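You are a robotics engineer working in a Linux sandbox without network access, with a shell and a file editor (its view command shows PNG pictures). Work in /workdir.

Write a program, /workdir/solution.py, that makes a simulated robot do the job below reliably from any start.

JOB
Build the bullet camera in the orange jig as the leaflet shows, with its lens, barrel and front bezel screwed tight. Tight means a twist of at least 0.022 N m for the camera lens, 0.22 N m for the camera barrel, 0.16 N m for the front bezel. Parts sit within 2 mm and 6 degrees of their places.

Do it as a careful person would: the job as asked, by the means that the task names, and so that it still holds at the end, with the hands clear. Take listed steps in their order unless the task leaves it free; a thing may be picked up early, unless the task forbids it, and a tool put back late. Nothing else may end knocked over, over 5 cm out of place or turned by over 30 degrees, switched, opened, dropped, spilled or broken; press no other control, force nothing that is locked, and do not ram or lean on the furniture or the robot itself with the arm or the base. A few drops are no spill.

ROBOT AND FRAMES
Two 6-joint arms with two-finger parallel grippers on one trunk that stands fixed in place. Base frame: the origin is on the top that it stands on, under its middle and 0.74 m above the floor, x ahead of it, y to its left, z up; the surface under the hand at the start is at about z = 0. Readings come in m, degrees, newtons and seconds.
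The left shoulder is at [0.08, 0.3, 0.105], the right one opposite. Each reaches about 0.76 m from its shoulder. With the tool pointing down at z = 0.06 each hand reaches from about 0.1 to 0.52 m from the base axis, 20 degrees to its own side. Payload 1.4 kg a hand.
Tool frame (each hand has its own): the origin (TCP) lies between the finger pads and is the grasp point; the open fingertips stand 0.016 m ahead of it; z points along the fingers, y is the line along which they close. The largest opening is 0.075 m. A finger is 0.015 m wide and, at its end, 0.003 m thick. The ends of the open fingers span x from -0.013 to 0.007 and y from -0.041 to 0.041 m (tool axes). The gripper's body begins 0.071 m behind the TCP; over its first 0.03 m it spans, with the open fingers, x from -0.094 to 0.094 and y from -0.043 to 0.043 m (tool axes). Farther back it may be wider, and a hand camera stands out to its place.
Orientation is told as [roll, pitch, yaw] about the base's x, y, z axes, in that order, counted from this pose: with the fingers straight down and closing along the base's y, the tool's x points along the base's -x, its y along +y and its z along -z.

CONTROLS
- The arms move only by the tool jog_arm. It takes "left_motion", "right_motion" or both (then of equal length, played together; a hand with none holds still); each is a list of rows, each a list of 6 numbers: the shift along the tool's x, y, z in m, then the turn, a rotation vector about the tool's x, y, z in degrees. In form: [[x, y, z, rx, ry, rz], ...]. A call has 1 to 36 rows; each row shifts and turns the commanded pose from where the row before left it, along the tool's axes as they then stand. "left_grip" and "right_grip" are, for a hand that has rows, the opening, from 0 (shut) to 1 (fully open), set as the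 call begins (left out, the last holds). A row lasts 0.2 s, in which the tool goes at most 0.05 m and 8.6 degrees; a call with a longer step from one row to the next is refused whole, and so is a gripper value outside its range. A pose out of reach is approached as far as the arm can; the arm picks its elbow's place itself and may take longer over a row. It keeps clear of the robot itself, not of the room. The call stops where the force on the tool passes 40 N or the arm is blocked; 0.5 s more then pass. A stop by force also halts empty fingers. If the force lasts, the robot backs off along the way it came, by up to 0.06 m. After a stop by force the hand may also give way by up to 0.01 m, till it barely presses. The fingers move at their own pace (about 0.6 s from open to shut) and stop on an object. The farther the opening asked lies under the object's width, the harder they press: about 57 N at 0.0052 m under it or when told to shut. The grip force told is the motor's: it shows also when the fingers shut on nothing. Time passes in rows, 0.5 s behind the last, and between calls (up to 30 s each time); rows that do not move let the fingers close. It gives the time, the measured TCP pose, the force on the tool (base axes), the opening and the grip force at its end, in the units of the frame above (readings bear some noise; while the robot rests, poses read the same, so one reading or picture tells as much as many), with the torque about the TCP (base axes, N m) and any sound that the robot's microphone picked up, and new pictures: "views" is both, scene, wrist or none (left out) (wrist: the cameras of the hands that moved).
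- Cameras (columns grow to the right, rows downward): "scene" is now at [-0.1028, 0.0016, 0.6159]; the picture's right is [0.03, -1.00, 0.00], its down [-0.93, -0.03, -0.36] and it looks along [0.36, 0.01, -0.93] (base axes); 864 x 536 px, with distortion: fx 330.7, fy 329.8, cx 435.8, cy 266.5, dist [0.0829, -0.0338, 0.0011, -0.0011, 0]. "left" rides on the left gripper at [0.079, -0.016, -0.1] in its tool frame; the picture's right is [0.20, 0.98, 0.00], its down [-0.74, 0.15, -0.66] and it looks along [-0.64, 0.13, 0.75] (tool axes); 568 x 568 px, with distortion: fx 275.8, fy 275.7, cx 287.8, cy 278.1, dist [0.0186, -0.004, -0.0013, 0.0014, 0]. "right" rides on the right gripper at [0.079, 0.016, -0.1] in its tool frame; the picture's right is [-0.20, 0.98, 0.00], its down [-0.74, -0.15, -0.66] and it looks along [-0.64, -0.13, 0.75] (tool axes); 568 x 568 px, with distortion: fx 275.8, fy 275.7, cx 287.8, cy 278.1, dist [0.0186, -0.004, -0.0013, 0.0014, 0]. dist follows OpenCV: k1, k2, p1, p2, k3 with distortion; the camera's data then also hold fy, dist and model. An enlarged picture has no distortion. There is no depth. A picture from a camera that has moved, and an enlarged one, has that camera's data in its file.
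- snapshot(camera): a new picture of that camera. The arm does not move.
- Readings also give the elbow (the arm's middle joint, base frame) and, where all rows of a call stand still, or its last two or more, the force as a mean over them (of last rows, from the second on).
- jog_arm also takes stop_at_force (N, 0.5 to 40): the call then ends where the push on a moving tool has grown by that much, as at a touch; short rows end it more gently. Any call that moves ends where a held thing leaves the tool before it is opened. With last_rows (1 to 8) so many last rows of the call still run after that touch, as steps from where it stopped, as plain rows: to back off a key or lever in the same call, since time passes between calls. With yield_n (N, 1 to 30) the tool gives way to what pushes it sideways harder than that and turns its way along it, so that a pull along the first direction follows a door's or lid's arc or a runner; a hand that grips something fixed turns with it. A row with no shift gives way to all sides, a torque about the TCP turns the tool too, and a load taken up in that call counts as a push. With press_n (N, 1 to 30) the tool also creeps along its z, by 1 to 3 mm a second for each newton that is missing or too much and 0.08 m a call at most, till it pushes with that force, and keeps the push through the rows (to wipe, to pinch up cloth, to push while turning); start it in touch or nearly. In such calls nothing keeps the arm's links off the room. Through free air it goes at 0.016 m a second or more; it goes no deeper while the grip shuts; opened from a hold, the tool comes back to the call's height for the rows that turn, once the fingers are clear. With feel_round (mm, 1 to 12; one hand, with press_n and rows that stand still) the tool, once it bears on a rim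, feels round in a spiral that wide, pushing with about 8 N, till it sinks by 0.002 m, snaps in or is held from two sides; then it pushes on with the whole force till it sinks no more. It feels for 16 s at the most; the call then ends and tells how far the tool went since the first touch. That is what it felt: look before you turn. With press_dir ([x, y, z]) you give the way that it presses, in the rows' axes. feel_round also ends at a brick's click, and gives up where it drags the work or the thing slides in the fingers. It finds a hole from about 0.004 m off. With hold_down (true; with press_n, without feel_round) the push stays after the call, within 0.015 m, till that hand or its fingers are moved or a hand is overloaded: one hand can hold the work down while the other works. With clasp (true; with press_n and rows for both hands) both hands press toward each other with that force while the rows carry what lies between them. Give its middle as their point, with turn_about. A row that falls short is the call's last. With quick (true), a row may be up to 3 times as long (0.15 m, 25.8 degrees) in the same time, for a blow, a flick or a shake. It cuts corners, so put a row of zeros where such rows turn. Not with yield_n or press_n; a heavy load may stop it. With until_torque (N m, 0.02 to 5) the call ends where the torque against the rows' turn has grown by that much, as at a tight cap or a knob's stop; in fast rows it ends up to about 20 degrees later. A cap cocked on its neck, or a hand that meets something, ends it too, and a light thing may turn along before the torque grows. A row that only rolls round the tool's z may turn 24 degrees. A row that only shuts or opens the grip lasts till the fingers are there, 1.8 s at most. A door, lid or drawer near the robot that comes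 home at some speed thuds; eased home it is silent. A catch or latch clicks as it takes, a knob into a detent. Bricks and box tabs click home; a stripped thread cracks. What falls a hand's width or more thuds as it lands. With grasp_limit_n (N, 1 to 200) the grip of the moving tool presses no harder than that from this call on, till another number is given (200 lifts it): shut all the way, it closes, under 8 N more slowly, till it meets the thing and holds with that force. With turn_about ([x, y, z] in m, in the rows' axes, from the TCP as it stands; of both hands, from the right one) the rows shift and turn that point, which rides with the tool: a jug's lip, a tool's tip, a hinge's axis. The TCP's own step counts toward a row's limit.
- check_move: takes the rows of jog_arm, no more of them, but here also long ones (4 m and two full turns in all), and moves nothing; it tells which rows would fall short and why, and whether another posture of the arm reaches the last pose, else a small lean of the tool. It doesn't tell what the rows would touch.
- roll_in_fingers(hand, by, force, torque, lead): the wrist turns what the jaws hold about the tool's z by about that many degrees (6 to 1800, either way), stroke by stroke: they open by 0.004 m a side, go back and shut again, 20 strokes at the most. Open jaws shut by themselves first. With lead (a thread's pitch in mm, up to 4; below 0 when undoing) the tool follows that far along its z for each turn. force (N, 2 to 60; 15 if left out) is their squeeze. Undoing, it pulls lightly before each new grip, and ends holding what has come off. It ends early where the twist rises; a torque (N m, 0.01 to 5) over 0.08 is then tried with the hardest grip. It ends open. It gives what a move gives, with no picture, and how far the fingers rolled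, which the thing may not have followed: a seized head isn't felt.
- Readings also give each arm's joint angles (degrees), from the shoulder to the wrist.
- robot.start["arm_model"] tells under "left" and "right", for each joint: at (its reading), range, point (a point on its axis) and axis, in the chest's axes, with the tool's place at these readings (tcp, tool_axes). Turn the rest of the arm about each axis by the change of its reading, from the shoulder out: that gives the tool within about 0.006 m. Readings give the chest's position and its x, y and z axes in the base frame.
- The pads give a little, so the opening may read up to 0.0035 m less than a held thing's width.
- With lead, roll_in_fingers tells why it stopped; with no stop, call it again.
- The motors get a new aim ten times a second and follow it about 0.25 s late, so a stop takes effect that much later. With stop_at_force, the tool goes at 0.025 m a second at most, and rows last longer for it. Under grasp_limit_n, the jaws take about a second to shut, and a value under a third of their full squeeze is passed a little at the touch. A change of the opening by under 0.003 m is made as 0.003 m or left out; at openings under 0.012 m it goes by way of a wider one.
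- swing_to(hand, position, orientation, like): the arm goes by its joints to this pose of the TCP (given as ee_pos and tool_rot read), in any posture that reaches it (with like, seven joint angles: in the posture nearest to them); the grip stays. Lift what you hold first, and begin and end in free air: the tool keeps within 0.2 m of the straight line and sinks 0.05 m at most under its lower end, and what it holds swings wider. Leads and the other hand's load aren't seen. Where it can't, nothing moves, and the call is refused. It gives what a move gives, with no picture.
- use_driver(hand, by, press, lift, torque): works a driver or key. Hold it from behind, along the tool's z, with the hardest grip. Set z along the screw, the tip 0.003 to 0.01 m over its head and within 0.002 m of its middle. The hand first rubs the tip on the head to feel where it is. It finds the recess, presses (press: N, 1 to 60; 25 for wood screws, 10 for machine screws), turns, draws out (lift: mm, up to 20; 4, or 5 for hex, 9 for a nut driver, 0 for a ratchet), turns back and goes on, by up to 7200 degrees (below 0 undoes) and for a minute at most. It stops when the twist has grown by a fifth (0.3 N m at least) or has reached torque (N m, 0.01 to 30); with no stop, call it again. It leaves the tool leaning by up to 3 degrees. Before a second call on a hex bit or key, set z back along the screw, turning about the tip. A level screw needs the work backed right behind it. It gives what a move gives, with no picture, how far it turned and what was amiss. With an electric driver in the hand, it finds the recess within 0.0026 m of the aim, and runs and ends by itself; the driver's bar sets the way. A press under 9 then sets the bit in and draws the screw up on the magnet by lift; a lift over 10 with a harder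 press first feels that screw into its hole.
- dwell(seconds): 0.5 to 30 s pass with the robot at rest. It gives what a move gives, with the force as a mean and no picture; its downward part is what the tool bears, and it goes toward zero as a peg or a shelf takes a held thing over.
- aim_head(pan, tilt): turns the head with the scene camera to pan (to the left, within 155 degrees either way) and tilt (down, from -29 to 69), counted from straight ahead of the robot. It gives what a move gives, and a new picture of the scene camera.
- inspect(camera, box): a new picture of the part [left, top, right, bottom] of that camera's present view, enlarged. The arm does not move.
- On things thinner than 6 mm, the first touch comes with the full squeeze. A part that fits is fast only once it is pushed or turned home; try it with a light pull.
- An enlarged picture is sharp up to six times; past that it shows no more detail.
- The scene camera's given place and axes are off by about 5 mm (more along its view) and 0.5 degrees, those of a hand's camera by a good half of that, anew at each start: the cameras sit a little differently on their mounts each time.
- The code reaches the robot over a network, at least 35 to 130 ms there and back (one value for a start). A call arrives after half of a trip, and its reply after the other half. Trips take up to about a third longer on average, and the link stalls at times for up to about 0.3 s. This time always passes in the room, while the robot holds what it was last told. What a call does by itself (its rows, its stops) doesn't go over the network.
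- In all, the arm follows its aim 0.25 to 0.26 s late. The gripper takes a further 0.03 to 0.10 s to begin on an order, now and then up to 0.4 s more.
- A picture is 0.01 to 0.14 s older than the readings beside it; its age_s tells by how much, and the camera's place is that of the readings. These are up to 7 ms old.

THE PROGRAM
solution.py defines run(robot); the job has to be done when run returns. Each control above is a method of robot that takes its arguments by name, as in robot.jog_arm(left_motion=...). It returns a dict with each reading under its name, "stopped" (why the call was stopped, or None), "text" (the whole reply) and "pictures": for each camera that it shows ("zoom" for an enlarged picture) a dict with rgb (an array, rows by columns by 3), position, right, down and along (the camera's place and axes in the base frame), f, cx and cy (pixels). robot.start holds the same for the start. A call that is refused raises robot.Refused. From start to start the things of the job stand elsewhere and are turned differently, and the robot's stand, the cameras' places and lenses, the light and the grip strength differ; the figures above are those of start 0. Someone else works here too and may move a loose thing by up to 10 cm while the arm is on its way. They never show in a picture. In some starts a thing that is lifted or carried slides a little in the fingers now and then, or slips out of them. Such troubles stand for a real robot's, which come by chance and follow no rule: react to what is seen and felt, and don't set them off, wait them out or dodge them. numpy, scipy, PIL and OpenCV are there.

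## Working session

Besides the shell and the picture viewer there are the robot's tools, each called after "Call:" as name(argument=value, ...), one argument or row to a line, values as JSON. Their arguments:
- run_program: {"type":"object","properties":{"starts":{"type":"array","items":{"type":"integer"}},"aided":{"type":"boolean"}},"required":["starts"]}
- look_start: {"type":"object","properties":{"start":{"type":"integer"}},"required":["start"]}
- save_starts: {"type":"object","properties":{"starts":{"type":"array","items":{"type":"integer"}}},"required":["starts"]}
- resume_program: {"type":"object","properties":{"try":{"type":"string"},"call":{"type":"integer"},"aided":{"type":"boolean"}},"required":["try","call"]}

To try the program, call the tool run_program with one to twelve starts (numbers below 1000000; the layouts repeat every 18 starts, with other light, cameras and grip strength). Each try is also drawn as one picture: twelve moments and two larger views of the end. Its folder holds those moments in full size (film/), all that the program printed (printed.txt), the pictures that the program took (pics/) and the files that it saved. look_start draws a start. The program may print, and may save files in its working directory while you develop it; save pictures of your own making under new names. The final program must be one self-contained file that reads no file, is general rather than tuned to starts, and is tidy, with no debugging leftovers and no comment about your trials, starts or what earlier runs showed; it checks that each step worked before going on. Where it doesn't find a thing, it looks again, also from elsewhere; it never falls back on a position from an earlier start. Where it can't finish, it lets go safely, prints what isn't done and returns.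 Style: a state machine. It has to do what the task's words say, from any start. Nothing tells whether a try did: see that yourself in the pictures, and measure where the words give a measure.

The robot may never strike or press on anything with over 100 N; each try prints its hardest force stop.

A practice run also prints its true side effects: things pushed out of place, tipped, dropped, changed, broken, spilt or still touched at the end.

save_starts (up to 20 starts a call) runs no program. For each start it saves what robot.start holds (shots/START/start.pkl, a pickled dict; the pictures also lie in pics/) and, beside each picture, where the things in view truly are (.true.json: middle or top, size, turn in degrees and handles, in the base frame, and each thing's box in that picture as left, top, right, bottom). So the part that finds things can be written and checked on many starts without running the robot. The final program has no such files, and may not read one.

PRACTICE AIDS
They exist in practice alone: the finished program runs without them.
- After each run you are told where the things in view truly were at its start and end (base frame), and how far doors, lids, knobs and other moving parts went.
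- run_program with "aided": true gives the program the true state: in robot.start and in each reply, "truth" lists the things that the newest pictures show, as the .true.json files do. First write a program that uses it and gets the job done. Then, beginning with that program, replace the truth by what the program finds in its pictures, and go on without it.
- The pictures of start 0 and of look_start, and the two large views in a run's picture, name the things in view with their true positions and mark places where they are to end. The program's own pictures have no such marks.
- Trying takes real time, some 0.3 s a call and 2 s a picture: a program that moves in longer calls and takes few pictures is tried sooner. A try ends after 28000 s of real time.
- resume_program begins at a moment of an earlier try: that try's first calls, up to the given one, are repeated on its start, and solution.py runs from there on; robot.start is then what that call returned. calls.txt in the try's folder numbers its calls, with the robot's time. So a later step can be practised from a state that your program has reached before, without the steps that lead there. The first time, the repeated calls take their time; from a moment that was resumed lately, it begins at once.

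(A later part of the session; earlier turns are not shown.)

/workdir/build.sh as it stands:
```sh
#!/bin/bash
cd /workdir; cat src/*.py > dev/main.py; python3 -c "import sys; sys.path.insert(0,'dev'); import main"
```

```bash
cd /workdir && cat src/h_scene.py src/i_plan.py
```

```text
# ---------------------------------------------------------------- what is where

class Scene:
    """The things on the table and the robot among them, kept up to date by looking."""
    # Large and distinct things are sought first, so that they can't be taken for the small ones.
    KINDS = (LEAFLET, JIG, RIBBED_BOARD, PEG_BOARD, BARREL, CAP, RING, POWER, DIODES, SENSOR, BEZEL,
             HOOD, LENS, BRASS, BRASS, NYLON, NYLON)

    def __init__(self, robot):
        self.link, self.belief = Link(robot), Belief()
        self.head = Head(self.link, self.belief)
        self.hands = [Hand(self.link, self.belief, side) for side in ARM_FEET]
        self.things = [Thing(self.belief, kind) for kind in self.KINDS]

    def the(self, kind):
        return next(thing for thing in self.things if thing.kind is kind)

    def solids(self, *without):
        """The (shape, pose) of everything known but these things and hands."""
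        return ([TRUNK] + [solid for hand in self.hands if hand not in without for solid in hand.solids()]
                + [(thing.shape, thing.pose) for thing in self.things if thing.found and thing not in without])

    def _measure(self, view, shape, predict, others, reach=0):
        """Fits a shape near its predicted pose in the camera's axes; gives the fit and its noise."""
        guess = predict()
        doubt = self.belief.doubt(guess)
        reach = max(reach, 3 * np.sqrt(np.trace(doubt[:3, :3])))
        loose = 9 * doubt + spread(1, 1, 1, 1)
        fits = [view.match(shape, pose, loose, others)
                for pose in [guess.pose] + [pose for _, pose in view.slide(shape, guess.pose, min(reach, 60), count=2)]]
        fit = max(fits, key=lambda fit: fit.score * min(1, 4 * fit.share_seen) + 0.03 * (fit is fits[0]))
        eye = inv(fit.pose)[:3, 3]
        noise = 4 * inv(fit.information + inv(spread(100, 100, 300, 300)))
        noise[:3, :3] += np.outer(eye, eye) * 0.007 ** 2 + np.eye(3) * (0.1 ** 2 + eye @ eye * 3e-4 ** 2)
        about_middle = adjoint(shift(shape.middle))
        return fit, noise + about_middle @ spread(0, 0, 0.2 + 8 / shape.radius, 0.2) @ about_middle.T

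    def sight(self, camera, view, thing, least=0.45, reach=0):
        """Measures a thing in a view. Tells whether it is there, or None if too little of it is in sight."""
        def predict():
            return camera.guess().inverse() @ thing.guess()

        view.pose = camera.guess().pose
        others = self.solids(thing)
        points, _, _, lengths = view.outline(thing.shape, predict().pose)
        if lengths[view.clear(apply(predict().pose, points), others)].sum() < 0.2:
            return None
        fit, noise = self._measure(view, thing.shape, predict, others, reach)
        if fit.score < least or fit.share_seen < 0.15:
            return False
        if self.belief.surprise(predict(), fit.pose, noise) > 5.5:
            if fit.score < least + 0.1 or thing.kind is JIG:
                return False
            thing.unknown.loosen(spread(5, 3, 5, 10) if thing.kind.grip else spread(5, 0, 0, 3))
        self.belief.observe(predict, fit.pose, noise)
        return True

    def look(self, camera, *things, margin=8, **options):
        """Takes one picture of the things and measures them; tells for each whether it is there."""
        points = np.vstack([apply(thing.pose, thing.shape.skin) for thing in things])
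        view = camera.look(np.vstack([points + margin * way for way in (X, -X, Y, -Y)]))
        return [self.sight(camera, view, thing, **options) for thing in things]

    def look_at_fingers(self, hand):
        """Measures where a hand's camera sits, by the outlines of its own fingers."""
        shape = finger_shape(hand.opening)

        def predict():
            return hand.camera.mount.guess().inverse()

        view = hand.camera.look(apply(hand.pose, 1.2 * shape.skin))
        fit, noise = self._measure(view, shape, predict, ())
        if fit.score > 0.8 and self.belief.surprise(predict(), fit.pose, noise) < 5:
            self.belief.observe(predict, fit.pose, noise)
            return True
        return False

    def tiles(self):
        """Pictures from the head that cover the work area."""
        return [self.head.camera.look(np.array([[x, y - 250, 0], [x, y + 250, 0]]))
                for x in (130, 400) for y in (-340, 0, 310)]

    def find(self, thing, camera, views, thorough=False):
        """Seeks a thing in the views and looks closely at the likeliest spots; tells whether it was found."""
        kind, solids = thing.kind, self.solids(thing)
        best = 0, None, None
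        parts = [(Shape().hull(other.shape.skin), other.pose) for other in self.things
                 if other.found and other.kind.grip and other is not thing and other.shape.radius > 0.9 * kind.shape.radius]

        def on_a_part(view, place):
            eye = view.pose[:3, 3]
            return not in_sight(np.array([2 * place - eye]), eye, parts)[0]

        spots = (spot for spot in propose(views, kind, solids, thorough) if thorough or not on_a_part(*spot))
        for view, place in islice(spots, 8 if thorough else 3):
            if kind is not LEAFLET:
                view = camera.look(place + (thing.shape.radius + 12) * np.array([X, -X, Y, -Y]))
            score, pose = identify(view, kind, place, solids)
            score *= 0.65 if on_a_part(view, place) else 1
            best = max(best, (score, pose, view), key=lambda hit: hit[0])
            if score > 0.6:
                break
        score, pose, view = best
        if score < (0.45 if thorough else 0.55):
            return False
        if not kind.grip or tilt_of(pose) < 4 * DEG:
            pose = shift(pose[:3, 3]) @ turn(Z, yaw_of(pose))
        rested = rest_along_sight(view, thing.shape, pose, solids if kind.grip else ())
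        thing.put(pose if rested is None else rested, spread(8, 2.5, 4, 5) if kind.grip else spread(10, 0.1, 0.05, 3))
        self.sight(camera, view, thing, least=0.35)
        return True

    def survey(self):
        """Seeks from the head all the things whose place is not known."""
        camera, tiles = self.head.camera, self.tiles()
        overview = None
        for thing in self.things:
            if not thing.found:
                if not thing.kind.grip:
                    overview = overview or [camera.look(np.array([[100, -450, 0], [100, 450, 0], [700, 0, 260]]))]
                views = tiles if thing.kind.grip else overview
                self.find(thing, camera, views) or self.find(thing, camera, views, thorough=True)


# ---------------------------------------------------------------- planning

AZIMUTHS = np.arange(0, 360, 15) * DEG
PITCHES = np.array([0, 7, -7, 14, -14, 22, -22, 30, -30, 40, -40, 50, -50, 58, -58]) * DEG
SHALLOWER = np.array([0, 1.5])
PLAY = 4  # between a part and each open finger


@cache
def grasps(kind):
    """The tool poses, in a part's axes, that hold it: by azimuth, pitch and depth."""
    _, height, past = kind.grip
    return (lift(height) @ turn(Z, AZIMUTHS)[:, None, None] @ turn(Y, np.pi + PITCHES)[:, None]
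            @ lift(past - FINGERTIP - SHALLOWER))


@dataclass
class Move:
    """How a part gets from where it is to a goal."""
    cost: float
    hand: Hand
    grasp: np.ndarray
    goal: np.ndarray


class Planner:
    """Chooses grasps, viewpoints and ways that keep the arms clear of everything known."""

    def __init__(self, scene):
        self.scene = scene
        self.random = np.random.default_rng(0)

    def clearance(self, hand, joints, solids=None):
        """The room around a hand, its load and its forearm at each set of joint angles."""
        solids = solids or self.scene.solids(hand, hand.load) + [TABLE]
        poses = hand.arm.true_pose(joints)
        bodies = [(hand.shape, poses)] + hand.arm.links(joints)[1:]
        if hand.load:
            bodies.append((hand.load.shape, poses @ hand.load.unknown.value))
        return np.min([gap(shape, where, solids) for shape, where in bodies], axis=0)

    @staticmethod
    def raised(hand, pose, height):
        """The pose, with the fingertips and their load at least that high, leaning as far as the arm needs."""
        lowest = apply(pose, hand.shape.skin)[:, 2].min()
        if hand.load:
            lowest = min(lowest, apply(pose @ hand.load.unknown.value, hand.load.shape.skin)[:, 2].min())
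        pose = lift(max(0.0, height - lowest)) @ pose
        leans = turned(pose, unit(np.cross(pose[:3, 3] - hand.arm.foot, Z)), np.arange(0, 70, 3) * DEG)
        return leans[np.minimum(hand.arm.slack(leans), 2 * DEG).argmax()]

    def route(self, hand, goal, solids):
        """Joint angles that lead a hand to the goal pose, over and round the solids."""
        start, end = hand.arm.read_joints(hand.aim), hand.joints_for(goal)
        if not np.isfinite(end).all():
            raise Setback("a pose is out of reach")
        short = norm(hand.error(goal)[:2]) < 50
        best = -np.inf, None
        for attempt, height in enumerate([0] * int(short) + [85, 120, 160] + [130] * 25):
            vias = [hand.joints_for(self.raised(hand, pose, height)) for pose in (hand.pose, goal)]
            if attempt > 3:
                vias.insert(1, np.mean(vias, 0) + self.random.normal(0, [15, 15, 15, 10, 5, 30]) * DEG)
            corners = np.clip([start, *vias, end], *hand.arm.LIMITS)
            if not np.isfinite(corners).all():
                continue
            path = np.concatenate([np.linspace(a, b, 2 + int(abs(b - a).max() / DEG / 2))
                                   for a, b in zip(corners, corners[1:])])
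            room = self.clearance(hand, path, solids)
            places = hand.arm.true_pose(path)[:, :3, 3]
            needed = np.minimum(18, np.minimum(room[0] - 1 + 0.15 * np.maximum(norm(places - places[0]) - 30, 0),
                                               room[-1] - 1 + 0.15 * np.maximum(norm(places - places[-1]) - 30, 0)))
            best = max(best, ((room - needed).min(), path), key=lambda way: way[0])
            if best[0] >= 0:
                break
        if best[0] < -8:
            raise Setback("no free way was found")
        return best[1]

    def viewpoint(self, hand, things, distance, direction=None, avoid=None):
        """A tool pose from which the hand's camera sees the things well.

        It looks from about that distance, from the given direction, or across the direction to avoid.
        """
        count = 6000
        middle = np.mean([thing.middle for thing in things], 0)
        yaw, pitch, roll = (self.random.uniform(-1, 1, (count, 3)) * [180, 45, 20] * DEG).T
        poses = turn(Z, yaw) @ turn(Y, np.pi + pitch) @ turn(X, roll)
        sight = unit(np.c_[self.random.uniform([-0.5, -0.7], [0.5, 0.1], (count, 2)), np.ones(count)])
        sight = sight * distance * self.random.uniform(0.9, 1.7, (count, 1))
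        poses[:, :3, 3] = middle - apply(poses @ hand.camera.mount.value, sight[:, None])[:, 0]
        poses = poses[(hand.arm.slack(poses) > 5 * DEG) & (poses[:, 2, 3] > 75)]
        poses = np.concatenate([[hand.pose], poses])
        eyes = (poses @ hand.camera.mount.value)[:, :3, 3]
        cost = norm(eyes - middle) / distance + 0.1 * norm(hand.joints_for(poses) - hand.joints)
        if direction is not None:
            cost += 2 * norm(unit(eyes - middle) - unit(direction))
        if avoid is not None:
            cost += 1.5 * (unit(eyes - middle) @ unit(avoid)) ** 2
            cost[0] -= 0.3
        order = np.argsort(cost)[:1200]
        order = order[self.clearance(hand, hand.joints_for(poses[order])) > 28][:40]
        if not len(order):
            raise Setback("no place to look from was found")
        for thing in things:
            solids, pose = self.scene.solids(hand, thing), thing.pose
            for index in order:
                points = apply(pose, thing.shape.outline(apply(inv(pose), eyes[index])[0])[0])
                seen = in_sight(points, eyes[index], solids + [(hand.shape, poses[index])])
                cost[index] += 3 * (1 - seen.mean()) / len(things)
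        return poses[order[cost[order].argmin()]]

    def _costs(self, hand, part, pose, rise, solids):
        """What speaks against each grasp of the part at this pose, from which it has to rise so far."""
        tools = pose @ grasps(part.kind)
        slack = np.minimum(hand.arm.slack(tools), hand.arm.slack(lift(rise) @ tools)) / DEG
        lean = (np.pi - tilt_of(tools)) / DEG
        usable = (slack > 2) & (lean < 62)
        joints = hand.arm.joints_for(tools[usable])
        room = gap(hand_shape(round(2 * (part.kind.grip[0] + PLAY))), tools[usable], solids)
        for shape, frames in hand.arm.links(joints)[1:]:
            room = np.minimum(room, gap(shape, frames, solids) - 5)
        cost = np.full(usable.shape, np.inf)
        cost[usable] = np.where(room > 0.8, 6 / np.clip(room, 0.8, 8), np.inf) + 0.3 * joints[:, 5] ** 2
        return cost + lean / 15 + 3 / np.clip(slack, 2, 12) + SHALLOWER / 2

    def move(self, part, start, goal, rise):
        """The best Move of a part from start to goal, which it has to come down to by rise."""
        solids = self.scene.solids(part, *self.scene.hands) + [TABLE]
        count = len(AZIMUTHS)
        twists = range(0, count, count // (part.kind.symmetry or count))
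        best = Move(np.inf, None, None, None)
        for hand in self.scene.hands:
            pick, place = self._costs(hand, part, start, 25, solids), self._costs(hand, part, goal, rise, solids)
            for twist in twists:
                cost = pick + np.roll(place, -twist, axis=0)
                index = np.unravel_index(cost.argmin(), cost.shape)
                if cost[index] < best.cost:
                    best = Move(cost[index], hand, grasps(part.kind)[index], goal @ turn(Z, AZIMUTHS[twist]))
        return best
```

```bash
cd /workdir && cat src/j_job.py; cat rep.py v.sh mont.py; cat dev/util.py
```

```text
# ---------------------------------------------------------------- the job

@dataclass
class Step:
    """One part's place in the camera, in the tail cap's axes."""
    kind: Kind
    guide: Kind             # what it is centred on
    x: float
    seat: float             # the height of its foot when it is home
    entry: float            # the height of its foot when it first meets its guide
    drop: float = 0         # how far above its seat the fingers have to let go


STEPS = (Step(CAP, JIG, 0, 0, 8),
         Step(RING, CAP, 0, 22.8, 35, 4.5),
         Step(POWER, CAP, 0, 39, 77, 1),
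         Step(BRASS, CAP, -17, 40.6, 77),
         Step(BRASS, CAP, 17, 40.6, 77),
         Step(SENSOR, CAP, 0, 52.6, 77),
         Step(LENS, SENSOR, 0, 64, 66.1),
         Step(NYLON, CAP, -17, 54.2, 77),
         Step(NYLON, CAP, 17, 54.2, 77),
         Step(DIODES, CAP, 0, 68.2, 90),
         Step(HOOD, LENS, 0, 74.2, 90),
         Step(BARREL, CAP, 0, 33, 92),
         Step(BEZEL, BARREL, 0, 89, 92))
POCKET_FLOOR = 10


class Job:
    PARKED = np.array([75, -10, 105, 82, 0, 0]) * DEG

    def __init__(self, robot):
        self.scene = Scene(robot)
        self.planner = Planner(self.scene)

    def other(self, hand):
        return next(other for other in self.scene.hands if other is not hand)

    def travel(self, hand, goal, rest=2):
        """Takes a hand through the air to a pose, after sending the other one out of its way."""
        other = self.other(hand)
        path = self.planner.route(hand, goal, self.scene.solids(hand, other, hand.load) + [TABLE])
        if self.planner.clearance(hand, path, other.solids()).min() < 25:
            self.park(other)
        stopped = hand.follow(path, rest=rest)
        if stopped:
            raise Setback(f"the {hand.side} arm was stopped: {stopped}")

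    def park(self, hand):
        goal = hand.arm.true_pose(self.PARKED * [hand.outward, 1, 1, 1, 1, 1])
        if norm(hand.error(goal)) > 10:
            hand.follow(self.planner.route(hand, goal, self.scene.solids(hand, hand.load) + [TABLE]))

    def start(self):
        for hand in self.scene.hands:
            hand.follow(np.array([hand.joints, self.PARKED * [hand.outward, 1, 1, 1, 1, 1]]))
        self.scene.head.aim(0, 58)
        self.scene.survey()

    def calibrate(self):
        scene = self.scene
        jig = scene.the(JIG)
        for hand in scene.hands:
            hand.grip(50)
            boards = [scene.the(kind) for kind in (RIBBED_BOARD, PEG_BOARD) if scene.the(kind).found]
            board = min(boards or [jig], key=lambda thing: norm(thing.middle - hand.arm.foot))
            fingers = 0
            for thing, distance, swing in (jig, 270, 0), (board, 250, -50), (board, 230, 50), (jig, 210, 70), (jig, 210, -70):
                direction = apply(turn(Z, swing * DEG), unit(hand.arm.foot - thing.middle))[0] + 2 * Z
                self.travel(hand, self.planner.viewpoint(hand, [thing], distance, direction))
                if fingers < 2:
                    fingers += scene.look_at_fingers(hand)
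                doubt = scene.belief.doubt(hand.camera.guess().inverse() @ thing.guess())
                scene.look(hand.camera, thing, margin=8 + 2 * np.sqrt(np.trace(doubt[:3, :3])))
            hand.grip(hand.WIDEST)
            self.park(hand)

    def goal(self, step, height):
        """The pose of the step's part with its foot at this height of the camera."""
        scene = self.scene
        if step.kind is CAP:
            return scene.the(JIG).pose @ lift(POCKET_FLOOR + height)
        base = scene.the(CAP).pose
        base = base @ turn(Z, 0 if base[0, 1] > 0 else np.pi)
        centre = apply(inv(base), scene.the(step.guide).middle)[0] * (step.guide is not CAP)
        return base @ shift([centre[0] + step.x, centre[1], height])

    def level(self, part):
        """Takes a part that looks upright to be so."""
        belief, pose = self.scene.belief, part.pose
        upright = shift(part.middle) @ turn(Z, yaw_of(pose)) @ shift(-part.shape.middle)
        noise = spread(1000, 1000, 0.15, 1000)
        if tilt_of(pose) < 5 * DEG and belief.surprise(part.guess(), upright, noise) < 4:
            belief.observe(part.guess, upright, noise)

    def pick(self, part, move):
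        scene, hand = self.scene, move.hand
        top = apply(part.pose, part.shape.skin)[:, 2].max()
        self.travel(hand, self.planner.raised(hand, part.pose @ move.grasp, top + 15))
        if not scene.look(hand.camera, part, margin=12, reach=10)[0]:
            raise Setback(f"the {part.kind.name} is not where it was")
        self.level(part)
        hand.grip(2 * (part.kind.grip[0] + PLAY))
        tool = part.pose @ move.grasp
        hand.glide(self.planner.raised(hand, tool, top + 8), lift(8) @ tool, pace=10)
        hand.glide(tool, pace=3)
        hand.settle(tool, 0.6, 2)
        hand.grip(0, part.kind.squeeze)
        part.pass_to(hand, spread(0.7, 0.4, 1, 1))
        hand.load = part
        hand.glide(lift(22) @ tool, pace=6, rest=1)
        scene.look(hand.camera, part, least=0.35)

    def holding(self, hand, goal):
        """The tool pose that puts the hand's load at the goal, in the turn nearest to its present one."""
        part = hand.load
        twist = yaw_of(inv(goal) @ part.pose)
        if part.kind.symmetry:
            twist = np.round(twist * part.kind.symmetry / (2 * np.pi)) * 2 * np.pi / part.kind.symmetry
        return goal @ turn(Z, twist) @ inv(part.unknown.value)

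    def hover(self, part, move, step):
        scene, hand = self.scene, move.hand
        guide, watcher = scene.the(step.guide), self.other(hand)
        above = max(step.entry, 77 * (step.kind is not CAP)) + 10 - step.seat - step.drop
        self.travel(hand, self.planner.raised(hand, lift(above) @ move.goal @ inv(part.unknown.value), 0))
        scene.look(hand.camera, guide, part, least=0.35)
        hand.glide(self.holding(hand, self.goal(step, step.entry + 4)), pace=5)
        self.travel(watcher, self.planner.viewpoint(watcher, [guide, part], 250,
                                                    avoid=hand.camera.guess().pose[:3, 3] - part.middle))
        for camera in hand.camera, watcher.camera:
            scene.look(camera, guide, part, least=0.35)

    def release(self, hand, carrier):
        part = hand.load
        hand.grip(2 * (part.kind.grip[0] + PLAY))
        part.pass_to(carrier, spread(0.7, 3, 1.5, 1.5))
        hand.load = None

import glob
def rep(a,b,cnt=1):
    fs=[f for f in glob.glob('/workdir/src/*.py') if a in open(f).read()]
    assert len(fs)==1,('files',fs,a[:70])
    s=open(fs[0]).read();assert cnt==0 or s.count(a)==cnt,('count',s.count(a),a[:70])
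    open(fs[0],'w').write(s.replace(a,b))
def cut(a,z,b):
    """replace from the start of a up to (not including) z"""
    fs=[f for f in glob.glob('/workdir/src/*.py') if a in open(f).read()]
    assert len(fs)==1,('files',fs,a[:70])
    s=open(fs[0]).read();assert s.count(a)==1,('count',a[:70]);i=s.index(a);j=len(s) if z is None else s.index(z,i+len(a))
    open(fs[0],'w').write(s[:i]+b+s[j:])
#!/bin/bash
# v.sh run width n1 n2 ... : montage of fit pictures
d=$(ls -d /workdir/runs/$1* | tail -1); w=$2; shift; shift; rm -f /tmp/m.png; fs=""
for n in "$@"; do fs="$fs $(ls $d/fit/$(printf %03d $n)_*)"; done
python3 /workdir/mont.py $((1800/w < $# ? 1800/w : $#)) $w $fs
import sys,cv2,numpy as np
# usage: mont.py cols width files...
cols=int(sys.argv[1]); w=int(sys.argv[2]); fs=sys.argv[3:]
ims=[cv2.imread(f) for f in fs]
ims=[cv2.resize(i,(w,int(i.shape[0]*w/i.shape[1])),interpolation=cv2.INTER_AREA if w<i.shape[1] else cv2.INTER_CUBIC) for i in ims]
h=max(i.shape[0] for i in ims)
ims=[cv2.copyMakeBorder(i,0,h-i.shape[0],0,0,cv2.BORDER_CONSTANT) for i in ims]
for i,f in zip(ims,fs): cv2.putText(i,f.split('/')[-1][:-4][:30],(3,14),0,0.45,(0,255,255),1)
while len(ims)%cols: ims.append(np.zeros_like(ims[0]))
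cv2.imwrite('/tmp/m.png',np.vstack([np.hstack(ims[i:i+cols]) for i in range(0,len(ims),cols)]))
import sys,json,glob,pickle,os,time; sys.path.insert(0,'/workdir/dev')
from main import *
import main
np.set_printoptions(precision=2,suppress=True,linewidth=200)
def loadpic(path):
    d=json.load(open(path[:-4]+'.json'));d['rgb']=cv2.imread(path)[...,::-1].copy();return d
def campose(d):
    T=shift(np.array(d['position'])*1e3);T[:3,:3]=Rotation.from_matrix(np.array([d['right'],d['down'],d['along']]).T).as_matrix();return T
def load(path):
    d=loadpic(path);return View(d,campose(d))
def draw(v,items,scale=1,crop=False,others=()):
    im=cv2.resize((255*(np.clip(v.image[...,::-1],0,255)/255)**.7).astype(np.uint8),None,fx=scale,fy=scale,interpolation=cv2.INTER_CUBIC)
    for M,T in items:
        P,uv,n,_=v.outline(M,T)
        if not len(P): continue
        ok=v.clear(apply(T,P),others);w=max(1.5,.2*v.focal/T[2,3]);d,st=[a[:,4] for a in v._edges_across(uv,n,4,w)]
        for p,g,o in zip(uv,(abs(d)<w*.8)&(st>.2),ok): cv2.circle(im,tuple(int(x) for x in np.clip((p+.5)*scale-.5,-1e4,1e4)*16),16,(255,128,0) if not o else(0,255,0) if g else(0,0,255),-1,cv2.LINE_AA,4)
    if crop:
        c=(uv.min(0)+uv.max(0))/2*scale;s=min(1500,int((uv.max(0)-uv.min(0)).max()*scale*1.3)+10);im=cv2.getRectSubPix(im,(s,s),tuple(c))
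    return im
def montage(ims,cols,w,out='/tmp/m.png',labels=None):
    ims=[cv2.resize(i,(w,int(i.shape[0]*w/i.shape[1])),interpolation=cv2.INTER_AREA if w<i.shape[1] else cv2.INTER_CUBIC) for i in ims];h=max(i.shape[0] for i in ims)
    ims=[cv2.copyMakeBorder(i,0,h-i.shape[0],0,0,cv2.BORDER_CONSTANT) for i in ims]
    for i,l in zip(ims,labels or []): cv2.putText(i,l,(3,14),0,0.45,(0,0,0),3);cv2.putText(i,l,(3,14),0,0.45,(0,255,255),1)
    while len(ims)%cols: ims.append(np.zeros_like(ims[0]))
    cv2.imwrite(out,np.vstack([np.hstack(ims[i:i+cols]) for i in range(0,len(ims),cols)]))
U=np.array([1,1,1,DEG,DEG,DEG])
```

```bash
cd /workdir; ./build.sh; ls runs
```

```text
002_start0
003_start10
004_start10
005_start10
006_start10
007_start10
008_start10
009_start10
010_start0
010_start1
010_start10
010_start11
010_start12
010_start13
010_start14
010_start15
010_start16
010_start17
010_start2
010_start3
010_start4
010_start5
010_start6
010_start7
010_start8
010_start9
011_start12
011_start13
011_start14
011_start15
011_start16
011_start17
012_start0
012_start12
012_start2
012_start7
013_start10
```

View /workdir/start0/pics/000_scene.png

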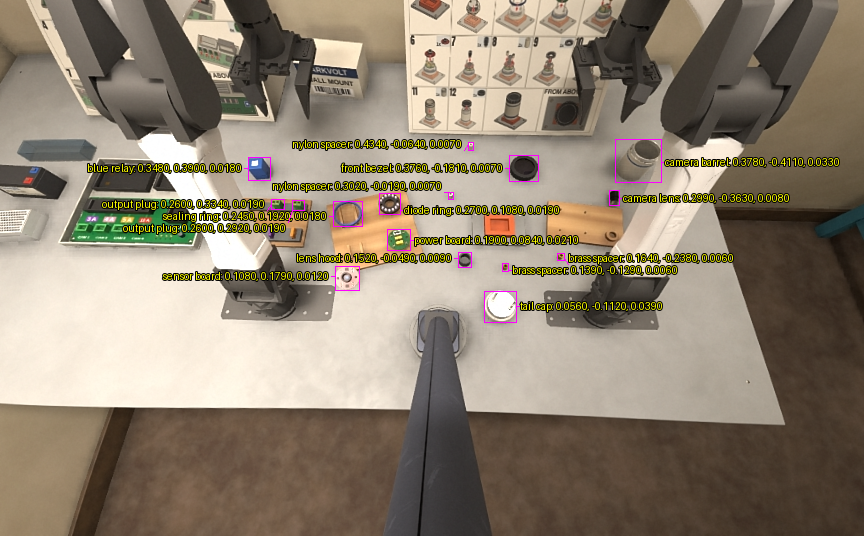

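Call:
run_program(
  starts=[10],
  aided=true,
)

```text
start 10: the program crashed; ended at 233 s after 121 calls; force stops 1, the hardest at 42 N; side effects: none; picture: runs/014_start10/film.png
truly, at the start (base frame, m): tail cap middle [0.389, -0.106, 0.039], turned -26.0 degrees; sealing ring middle [0.296, 0.307, 0.018], turned -96.0 degrees; power board middle [0.204, 0.228, 0.021], turned -96.0 degrees; sensor board middle [0.375, 0.039, 0.007], turned -68.0 degrees; diode ring middle [0.287, 0.219, 0.019], turned -96.0 degrees; lens hood middle [0.207, 0.08, 0.009], turned 81.0 degrees; brass spacer middle [0.111, -0.101, 0.006], turned 99.0 degrees; nylon spacer middle [0.214, 0.018, 0.007], turned -37.0 degrees; brass spacer middle [0.14, 0.084, 0.006], turned -100.0 degrees; nylon spacer middle [0.457, -0.108, 0.007], turned 22.0 degrees; camera lens middle [0.241, -0.179, 0.024], turned 87.0 degrees; camera barrel middle [0.407, -0.207, 0.033], turned 78.0 degrees; front bezel middle [0.413, 0.163, 0.007], turned -17.0 degrees; ribbed parts board middle [0.25, 0.268, 0.008], turned -96.0 degrees; leaflet middle [0.581, 0.139, 0.133], turned -88.0 degrees; peg board middle [0.268, -0.13, 0.008], turned -93.0 degrees
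truly, at the end (base frame, m): tail cap middle [0.278, 0.08, 0.049], turned 90.0 degrees; sealing ring middle [0.296, 0.307, 0.018], turned -94.0 degrees; power board middle [0.206, 0.225, 0.021], turned -93.0 degrees; sensor board middle [0.375, 0.039, 0.007], turned -68.0 degrees; diode ring middle [0.291, 0.219, 0.019], turned -93.0 degrees; lens hood middle [0.207, 0.08, 0.009], turned 81.0 degrees; brass spacer middle [0.111, -0.101, 0.006], turned 99.0 degrees; nylon spacer middle [0.214, 0.018, 0.007], turned -37.0 degrees; brass spacer middle [0.14, 0.084, 0.006], turned -100.0 degrees; nylon spacer middle [0.457, -0.108, 0.007], turned 22.0 degrees; camera barrel middle [0.407, -0.207, 0.033], turned 78.0 degrees; front bezel middle [0.413, 0.163, 0.007], turned -17.0 degrees; ribbed parts board middle [0.251, 0.266, 0.008], turned -93.0 degrees; leaflet middle [0.581, 0.139, 0.133], turned -88.0 degrees; orange fuse middle [0.246, 0.492, 0.017], turned -90.0 degrees; output plug middle [0.31, 0.492, 0.019], turned -90.0 degrees
Traceback (most recent call last):
  File "solution.py", line 9, in run
    j.pick(part,m);L('TRUTH',TR(st.kind.name));j.hover(part,m,st);L('TRUTH',TR(st.kind.name),TR('tail cap'))
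    ~~~~~~^^^^^^^^
  File "/workdir/dev/main.py", line 1408, in pick
    self.travel(hand, self.planner.raised(hand, part.pose @ move.grasp, top + 15))
                                                ~~~~~~~~~~^~~~~~~~~~~~
ValueError: matmul: Input operand 1 does not have enough dimensions (has 0, gufunc core with signature (n?,k),(k,m?)->(n?,m?) requires 1)
```

```bash
cd /workdir && cut -c1-230 runs/014_start10/log.txt
```

```text
[1]  jog l 12  F [0.6, 4.1, 3.1] [-0.06, -0.02, 0.01] w75.0 0.0 t 3.0  
[2]  jog r 12  F [-0.7, 2.4, -1.1] [0.0, -0.05, 0.03] w75.0 0.1 t 6.1  
[10]   id leaflet [595. 119. 132.] 0.96 [590.5 139.8   6. ] t0.6 y-88.1 #1
[10]   see s leaflet True s0.96 v1.00 m1.5 [ 0.3  3.5 -9.2] [596.9 143.8   0. ] t0.0 y-88.2 #2
[11]   id jig [282.  75.   9.] 0.78 [284.5  76.9   0.2] t0.8 y90.2 #3
[11]   see s jig True s0.80 v1.00 m2.2 [-0.   0.1  1.6] [281.9  77.7  -0. ] t0.0 y90.0 #4
[12]   id ribbed board [253. 265.   8.] 0.77 [250.8 265.1   4.7] t0.1 y-95.7 #5
[12]   see s ribbed board True s0.79 v1.00 m1.0 [ 2.  -0.3 -5.4] [253.2 266.6   0. ] t0.0 y-95.7 #6
[13]   id peg board [ 276. -141.    8.] 0.79 [ 273.4 -134.8   -2.4] t0.6 y-93.3 #7
[13]   see s peg board True s0.79 v1.00 m2.1 [0.6 0.2 3.3] [ 271.1 -134.1   -0. ] t0.0 y-93.3 #8
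[14]   id camera barrel [ 418. -217.   32.] 0.75 [ 408.7 -210.4    3. ] t0.3 y0.0 #9
[14]   see s camera barrel True s0.75 v1.00 m0.6 [-1.1  0.5 -4.2] [ 410.5 -210.9    0.6] t0.4 y0.0 #10
[15]   id tail cap [ 400. -116.   38.] 0.80 [ 392.2 -109.     2.2] t0.4 y154.3 #11
[15]   see s tail cap True s0.80 v1.00 m0.4 [-0.4  0.7 -3.1] [ 393.6 -109.2    0.5] t0.4 y154.3 #12
[16]   id sealing ring [302. 307.  14.] 0.83 [297.6 305.5  19.7] t0.6 y-0.0 #13
[16]   see s sealing ring True s0.83 v1.00 m2.0 [  5.3   0.1 -12.5] [302.6 308.8  12.1] t0.5 y-0.0 #14
[17]   id power board [208. 225.  19.] 0.69 [205.4 225.7  19. ] t0.2 y-95.7 #15
[17]   see s power board True s0.73 v1.00 m2.1 [  4.1  -1.3 -12.3] [209.8 228.7  10.3] t0.3 y-95.7 #16
[18]   id diode ring [294. 216.  15.] 0.92 [290.1 217.5  17.5] t0.2 y84.3 #17
[18]   see s diode ring True s0.92 v1.00 m1.5 [ 2.8  0.  -9.2] [293.8 219.5  11.7] t0.2 y84.3 #18
[19]   id sensor board [382.  32.   7.] 0.87 [379.7  37.   -0.9] t0.4 y112.2 #19
[19]   see s sensor board True s0.87 v1.00 m0.2 [-0.  -0.1  1.2] [379.2  37.   -0.2] t0.4 y112.3 #20
[20]   id front bezel [421. 159.   7.] 0.81 [419.2 162.4  -2.7] t0.6 y0.0 #21
[20]   see s front bezel True s0.81 v1.00 m0.5 [-0.7 -0.5  3.6] [417.5 161.9  -0.6] t0.6 y0.0 #22
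[21]   id lens hood [211.  73.   8.] 0.91 [210.8  77.8  -0.8] t1.5 y-0.0 #23
[21]   see s lens hood True s0.91 v1.00 m0.4 [-0.1  0.3  1.4] [210.6  77.8  -0.3] t1.1 y-0.0 #24
[22]   id camera lens [ 244. -188.   29.] 0.67 [ 244.8 -181.6    8.5] t0.4 y0.0 #25
[22]   see s camera lens True s0.82 v0.75 m0.1 [ 0.1 -0.1  0.1] [ 245.1 -181.8    8. ] t0.4 y0.0 #26
[23]   id brass spacer [143.  77.   6.] 0.71 [142.1  81.4   3.7] t0.8 y0.0 #27
[23]   see s brass spacer True s0.86 v1.00 m0.7 [ 0.6 -1.  -5.2] [143.2  81.8   0.6] t0.7 y0.0 #28
[24]   id brass spacer [ 115. -111.    6.] 0.55 [ 113.6 -104.3    1.8] t0.7 y0.0 #29
[25]   id brass spacer [ 263. -198.   14.] 0.00 
[26]   id brass spacer [327. 501.   6.] 0.20 [326.5 500.5   0.8] t9.8 y-0.3 #30
[26]   see s brass spacer True s0.67 v1.00 m0.6 [-0.9 -1.2 -4.9] [ 114.  -104.5    0.5] t0.7 y0.0 #31
[27]   id nylon spacer [219.  10.   7.] 0.79 [221.   15.1  -6.5] t0.3 y0.0 #32
[27]   see s nylon spacer True s0.79 v1.00 m1.1 [-0.1  0.8  8.8] [218.2  15.   -0.9] t0.2 y0.0 #33
[28]   id nylon spacer [ 469. -117.    7.] 0.67 [ 463.8 -109.7   -3. ] t5.5 y0.0 #34
[28]   see s nylon spacer True s0.68 v1.00 m0.3 [ 0.4 -0.5  2.6] [ 460.9 -109.1    0.3] t5.5 y0.0 #35
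[28] CHECKPOINT survey
[29]  jog l 2 {'grasp_limit_n': 200, 'left_grip': 0.67} F [-0.4, -0.1, -0.2] [0.01, 0.0, -0.03] w50.0 0.1 t 41.9  
[30]  jog l 13  F [0.5, -0.1, 0.3] [-0.04, 0.02, 0.04] w50.0 0.1 t 46.3  
[31]   fingers left True s0.95 m1.7 [-2.1  0.6  5.2]
[32]   see l jig True s0.79 v1.00 m0.6 [ 0.5 -0.5  0.5] [281.7  77.8  -0. ] t0.0 y90.1 #36
[33]  jog l 14  F [0.3, 0.3, 0.8] [-0.01, 0.04, 0.01] w50.0 0.0 t 51.5  
[34]   fingers left True s0.98 m0.7 [-0.   0.   0.1]
[35]   see l ribbed board True s0.75 v0.75 m1.9 [-5.7  8.   3.8] [253.  266.2  -0. ] t0.0 y-95.7 #37
[36]  jog l 23  F [-1.6, 0.4, -2.1] [-0.04, 0.0, -0.01] w50.0 0.1 t 59.2  
[37]   see l ribbed board True s0.75 v0.62 m2.0 [ 2.   2.5 -0.6] [253.2 266.5  -0. ] t0.0 y-95.7 #38
[38]  jog l 7  F [-1.6, 1.8, -0.2] [0.02, -0.03, -0.04] w50.0 0.1 t 63.4  
[39]   see l jig True s0.79 v0.83 m1.4 [ 0.3 -0.2 -0.1] [281.4  77.9  -0. ] t0.0 y90.1 #39
[40]  jog l 13  F [-0.1, 0.6, 0.9] [0.02, 0.01, 0.02] w50.0 0.1 t 68.7  
[41]   see l jig True s0.78 v0.95 m1.7 [-1.1 -1.   0. ] [281.4  77.9  -0. ] t0.0 y90.1 #40
[42]  jog l 2 {'grasp_limit_n': 200, 'left_grip': 1.0} F [-3.0, 1.5, -0.6] [0.03, -0.01, 0.01] w75.0 0.0 t 70.3  
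[43]  jog l 18  F [-0.9, 2.3, 1.2] [-0.01, -0.06, -0.02] w75.0 0.0 t 74.6  
[44]  jog r 2 {'grasp_limit_n': 200, 'right_grip': 0.67} F [-0.4, -0.4, 0.1] [0.01, 0.02, 0.04] w50.0 0.0 t 75.8  
[45]  jog r 22  F [-1.5, -2.0, -0.7] [-0.02, 0.0, -0.01] w50.0 0.1 t 82.2  
[46]   fingers right True s0.93 m2.0 [-0.7  2.3 -4.5]
[47]   see r jig True s0.85 v1.00 m2.3 [13.7 -1.3  7.2] [280.9  78.1  -0. ] t0.0 y90.1 #41
[48]  jog r 8  F [1.7, 3.5, 1.1] [0.03, 0.04, 0.01] w50.0 0.2 t 86.4  
[49]   fingers right True s0.95 m0.9 [-0.   0.1 -0.3]
[50]   see r peg board True s0.87 v0.79 m1.4 [1.9 0.2 2.1] [ 270.9 -132.7   -0. ] t0.0 y-93.4 #42
[51]  jog r 6  F [2.3, 1.1, 1.7] [-0.03, 0.01, 0.0] w50.0 0.2 t 90.3  
[52]   see r peg board True s0.95 v0.33 m1.8 [ 0.5 -2.3 -0.8] [ 270.8 -132.7   -0. ] t0.0 y-93.5 #43
[53]  jog r 13  F [-2.4, -3.7, -1.5] [0.03, -0.02, -0.03] w50.0 0.1 t 95.7  
[54]   see r jig True s0.67 v1.00 m2.8 [0.7 1.2 2.3] [280.8  78.3   0. ] t0.0 y90.0 #44
[55]  jog r 29  F [1.7, 3.0, 0.9] [0.01, 0.03, 0.02] w50.0 0.0 t 104.2  
[56]   see r jig True s0.87 v0.83 m3.0 [-0.1  2.1 -1.3] [280.8  78.2   0. ] t0.0 y90.0 #45
[57]  jog r 2 {'grasp_limit_n': 200, 'right_grip': 1.0} F [-1.2, -0.9, 0.0] [-0.02, 0.0, -0.01] w75.0 0.1 t 105.7  
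[58]  jog r 20  F [1.8, -3.6, 1.2] [-0.02, 0.03, -0.04] w75.0 0.0 t 110.4  
[58] left [ 0.15  0.54  0.56  0.45 -0.75  0.82] [0.   0.01 0.07 0.97 0.95 0.  ] [ 8.09 -2.15  2.13 -0.02 -0.78 -0.3 ]
[58] right [-0.75  0.74  0.08  3.43 -2.62  0.97] [ 0.    0.05 -0.08  0.82  0.77  0.  ] [17.74 -9.68 -2.53  0.   -0.73  0.08]
[58] CHECKPOINT cal
[58] plan tail cap 2.6 2.9s ('right', 'lean 0', '[28. 30. 88. 58.  2. 52.]', '[ 65.  50.  51.  75.   2. -26.]')
[59]  jog r 19  F [-3.0, -1.7, -0.6] [0.04, -0.02, 0.01] w75.0 0.1 t 117.7  
[60]   see r tail cap True s0.84 v1.00 m1.6 [-1.2  1.6 -0.3] [ 393.  -108.5    0.1] t0.4 y154.1 #46
[61]  jog r 2 {'grasp_limit_n': 200, 'right_grip': 0.88} F [2.5, 1.9, 1.1] [-0.01, 0.03, 0.0] w66.0 0.0 t 119.2  
[62]  jog r 8  F [0.3, 0.0, 1.5] [0.01, 0.02, 0.02] w66.0 0.1 t 121.4  
[63]  jog r 3  F [-0.4, 0.3, 0.9] [0.01, 0.05, -0.01] w66.0 0.1 t 122.7  
[64]  jog r 2  F [-0.8, 0.3, 1.1] [-0.02, 0.03, 0.0] w66.0 0.1 t 123.7  
[65]  jog r 2  F [-2.0, -1.3, 0.3] [0.01, -0.01, -0.01] w66.0 0.0 t 124.7  
[66]  jog r 2  F [-0.7, 0.7, 0.6] [-0.01, 0.05, 0.03] w66.0 0.0 t 125.7  
[66]  settled 3 [-0.46  0.31  0.29]
[67]  jog r 2 {'grasp_limit_n': 30, 'right_grip': 0.0} F [1.1, 0.9, -0.2] [0.02, -0.01, -0.07] w56.8 26.0 t 127.1  
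[68]  jog r 5  F [-1.0, 0.4, -1.2] [0.05, 0.0, -0.02] w56.8 26.0 t 128.7  
[69]   see r tail cap True s0.71 v0.95 m0.6 [-0.5  0.3 -0.6] [ 392.8 -108.7   19.9] t0.4 y153.9 #47
[69] TRUTH [ 390. -106.   58.] t0 y-26.0
[70]  jog r 23  F [-3.9, -7.3, -2.0] [0.05, -0.04, 0.01] w56.8 25.4 t 134.3  
[71]   see r jig True s0.76 v0.59 m3.1 [ 1.4 -0.4 -0.4] [280.7  78.2   0. ] t0.0 y90.0 #48
[71]   see r tail cap True s0.73 v0.95 m0.6 [-0.1  0.   0. ] [283.1  77.   22.6] t0.5 y-90.0 #49
[72]  jog r 2  F [2.5, 6.7, -0.1] [-0.05, -0.01, 0.03] w56.8 26.0 t 135.8  
[73]  jog l 24  F [1.5, 1.5, 0.8] [0.03, 0.01, -0.04] w75.0 0.0 t 144.9  
[74]   see r jig False s0.81 v0.58 m6.4 [ 1.   1.4 -0.9] [280.7  78.2   0. ] t0.0 y90.0 #50
[74]   see r tail cap True s0.72 v0.95 m0.3 [-0.   0.   0.1] [281.5  77.   19.2] t0.1 y-89.9 #51
[75]   see l jig True s0.65 v0.79 m2.4 [ 2.6 -0.2 -2.3] [280.7  78.2   0. ] t0.0 y90.0 #52
[75]   see l tail cap True s0.63 v0.79 m3.9 [ 1.9 -0.9 -0.3] [282.1  77.7  18.2] t0.6 y-90.0 #53
[75] TRUTH [280.  80.  56.] t1 y90.0 [280.  80.  56.] t1 y90.0
[76]  jog r 2  F [2.1, 4.3, -0.4] [0.0, 0.02, 0.03] w56.8 26.3 t 146.8  
[77]  jog r 2  F [2.4, 5.1, -0.3] [0.02, 0.01, 0.03] w56.8 25.9 t 147.8  
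[78]  jog r 2  F [4.6, 9.4, 0.0] [0.0, 0.03, 0.04] w56.8 26.6 t 148.8  
[79]  jog r 2  F [2.6, 3.6, -0.4] [-0.02, -0.03, 0.02] w56.8 25.6 t 149.8  
[80]  jog r 2  F [-4.6, -10.9, -3.3] [0.08, 0.01, -0.05] w56.8 26.0 t 150.8  
[81]  jog r 2  F [-0.1, 3.2, -0.5] [-0.04, -0.03, -0.01] w56.8 26.2 t 151.9  
[82]  jog r 2  F [2.0, 3.1, -0.4] [-0.01, 0.03, 0.0] w56.8 26.8 t 152.9  
[82]  settled 7 [ 0.12  0.32 -0.2 ]
[83]  jog r 3  F [1.4, 1.5, -0.6] [0.0, -0.01, 0.0] w56.8 25.9 t 154.2  
[83] z 6 [-0.36  0.39  0.2 ]
[84]  jog r 3  F [0.0, -0.1, 0.3] [-0.01, -0.01, 0.01] w56.8 26.1 t 155.4  
[84] z 2 [0.05 0.76 0.8 ]
[85]  jog r 2  F [2.4, 7.3, 3.4] [0.03, 0.03, -0.02] w56.8 26.2 t 156.4  
[85] z 0 [0.14 0.55 0.53]
[86]  jog r 2 {'grasp_limit_n': 200, 'right_grip': 0.88} F [1.6, 4.6, 1.2] [-0.01, 0.05, -0.02] w65.8 0.0 t 157.6  
[87]  jog r 12  F [-0.6, -2.5, -1.7] [0.03, 0.02, -0.02] w65.8 0.0 t 160.6  
[88]   see r jig True s0.84 v0.72 m3.4 [1.  0.2 1.8] [280.7  78.2   0. ] t0.0 y90.0 #54
[88]   see r tail cap True s0.76 v1.00 m1.5 [-0.3 -0.8 -1.9] [280.9  78.4  10.1] t0.8 y-89.7 #55
[89]   see l jig True s0.71 v0.71 m3.3 [-0.7  0.  -0.3] [280.7  78.2   0. ] t0.0 y90.0 #56
[89]   see l tail cap True s0.76 v0.94 m2.2 [ 0.4  0.4 -0.2] [281.1  78.1  10.3] t0.4 y-89.8 #57
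[89] TRUTH [278.  80.  49.] t0 y90.0
[89] CHECKPOINT s0
[89] plan sealing ring 6.7 4.2s ('left', 'lean 0', '[  7.   5. 123.  51.   0. -24.]', '[-45.  19.  99.  61.   1.  -2.]')
[90]  jog r 27  F [-2.3, 2.3, -2.4] [0.0, -0.06, 0.07] w65.8 0.1 t 172.3  
[91]  jog l 20  F [-0.6, 0.3, 1.1] [-0.01, 0.02, -0.01] w75.0 0.0 t 176.9  
[92]   see l sealing ring True s0.61 v1.00 m2.6 [-0.7  0.4 -7.2] [299.3 306.6  16.3] t0.5 y-0.0 #58
[93]  jog l 2 {'grasp_limit_n': 200, 'left_grip': 0.88} F [-0.4, 0.8, 0.6] [0.0, 0.06, 0.02] w66.0 0.1 t 178.3  
[94]  jog l 1  F [-0.1, 0.7, 0.8] [-0.04, 0.06, -0.01] w66.0 0.0 t 179.1  
[95]  jog l 3  F [-0.7, 0.0, 1.8] [-0.01, 0.03, -0.06] w66.0 0.2 t 180.3  
[96]  jog l 2  F [0.2, 1.0, 1.3] [0.01, 0.04, 0.01] w66.0 0.1 t 181.4  
[97]  jog l 2  F [-3.0, 0.0, 0.1] [0.0, -0.03, 0.0] w66.0 0.1 t 182.4  
[98]  jog l 2  F [-2.9, 0.0, -0.3] [-0.03, -0.02, -0.01] w66.0 0.1 t 183.4  
[98]  settled 3 [ 0.12 -0.19 -0.54]
[99]  jog l 2 {'grasp_limit_n': 3, 'left_grip': 0.0} F [-0.4, 1.1, -0.5] [0.03, -0.02, -0.05] w50.8 3.3 t 185.4  
[100]  jog l 5  F [-2.6, 0.6, -0.9] [0.02, 0.02, -0.02] w34.3 0.1 t 187.1 stopped in row 4 (left hand): the held thing left the tool; the commanded pose is now the measured one ['stopped in row 4 (left hand): the held thing left t
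[101]   see l sealing ring False s0.22 v0.83 m11.6 [ 5.3 -6.4  2.4] [300.3 306.2  33.5] t0.0 y0.1 #59
[101] TRUTH [296. 307.  18.] t0 y-94.0
[102]  jog l 16  F [-0.9, 0.3, 0.7] [-0.04, -0.01, -0.04] w0.0 27.5 t 191.2  
[103]   see l tail cap True s0.80 v0.89 m1.6 [ 0.1  0.8 -0.3] [281.4  78.1  10.3] t0.3 y-89.8 #60
[103]   see l sealing ring False s0.04 v0.83 m1.8 [ 0.6 -0.5 -1.6] [279.6  77.4  99.2] t0.4 y-74.7 #61
[104]  jog l 10  F [-0.3, -0.4, 1.6] [-0.01, 0.04, -0.01] w0.0 28.5 t 194.3  
[105]  jog l 19  F [1.8, 2.5, 1.7] [0.02, -0.01, 0.04] w0.0 28.6 t 201.5  
[106]  jog r 28  F [0.1, -0.3, 1.5] [-0.01, -0.02, 0.02] w65.8 0.0 t 207.7  
[107]   see l sealing ring False s0.02 v0.82 m1.0 [-0.   0.4  0.8] [111.3 478.7 149.4] t1.5 y44.0 #62
[108]   see r tail cap True s0.77 v0.92 m1.5 [-0.2  1.  -2.1] [281.4  78.1  10.3] t0.2 y-89.8 #63
[108] TRUTH [296. 307.  18.] t0 y-94.0 [277.  79.  49.] t0 y90.0
[109]  jog l 36  F [-2.0, 1.4, -2.5] [0.01, -0.01, -0.04] w0.0 28.3 t 216.0  
[110]  jog l 22  F [-2.6, 9.4, 16.6] [-0.19, -0.34, 0.08] w0.0 27.6 t 221.1  
[111]  jog l 2  F [-2.1, 9.4, 21.9] [-0.16, -0.36, 0.11] w0.0 28.2 t 222.1  
[112]  jog l 2  F [-1.5, 11.1, 23.5] [-0.17, -0.34, 0.09] w0.0 27.5 t 223.1  
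[113]  jog l 2  F [-6.0, 15.1, 27.8] [-0.09, -0.51, 0.14] w0.0 27.4 t 224.1  
[114]  jog l 2  F [-3.2, 15.3, 31.5] [-0.12, -0.33, 0.14] w0.0 27.7 t 225.1  
[115]  jog l 2  F [-6.1, 19.7, 33.1] [-0.23, -0.48, 0.17] w0.0 27.6 t 226.1  
[116]  jog l 2  F [-6.2, 18.1, 32.5] [-0.08, -0.48, 0.21] w0.0 28.2 t 227.2  
[116]  settled 8 [-8.04  9.67 -0.36]
[117]  jog l 3  F [-1.7, 1.6, 4.3] [0.04, -0.05, 0.04] w0.0 27.9 t 228.1 stopped in row 2 (left hand): the force on the tool passed its limit at 42 N (the readings are from after the stop); the commanded pose is now the measured o
[117] z 33.0 [-16.52  18.52   4.74]
[118]  jog l 2 {'grasp_limit_n': 200, 'left_grip': 0.88} F [-5.6, 5.9, 14.4] [-0.13, -0.39, 0.13] w65.5 0.0 t 229.5  ['stops so far: 1, the hardest at 42 N']
[119]  jog l 11  F [0.2, 0.9, -1.9] [0.01, -0.05, -0.01] w66.5 0.0 t 232.4  ['stops so far: 1, the hardest at 42 N']
[120]   see l tail cap True s0.79 v0.98 m2.5 [ 1.4 -0.7 -1.2] [281.4  78.1  10.3] t0.3 y-89.9 #64
[120]   see l sealing ring False s0.11 v1.00 m2.0 [-0.7  1.2 -3.5] [237.7 108.4  52.7] t11.0 y42.6 #65
[121]   see r tail cap True s0.77 v0.92 m3.4 [ 1.1  0.5 -1.3] [281.2  77.9  10.3] t0.2 y-90.0 #66
[121]   see r sealing ring False s0.28 v0.90 m4.9 [ -0.8 -11.    1.4] [237.6 108.3  52.7] t11.1 y42.6 #67
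[121] TRUTH [296. 307.  18.] t0 y-94.0
[121] CHECKPOINT s1
[121] plan power board inf 5.2s None
```

```bash
cd /workdir && ./v.sh 014 600 58 59 50 55 57 53
```

```text
(no output)
```

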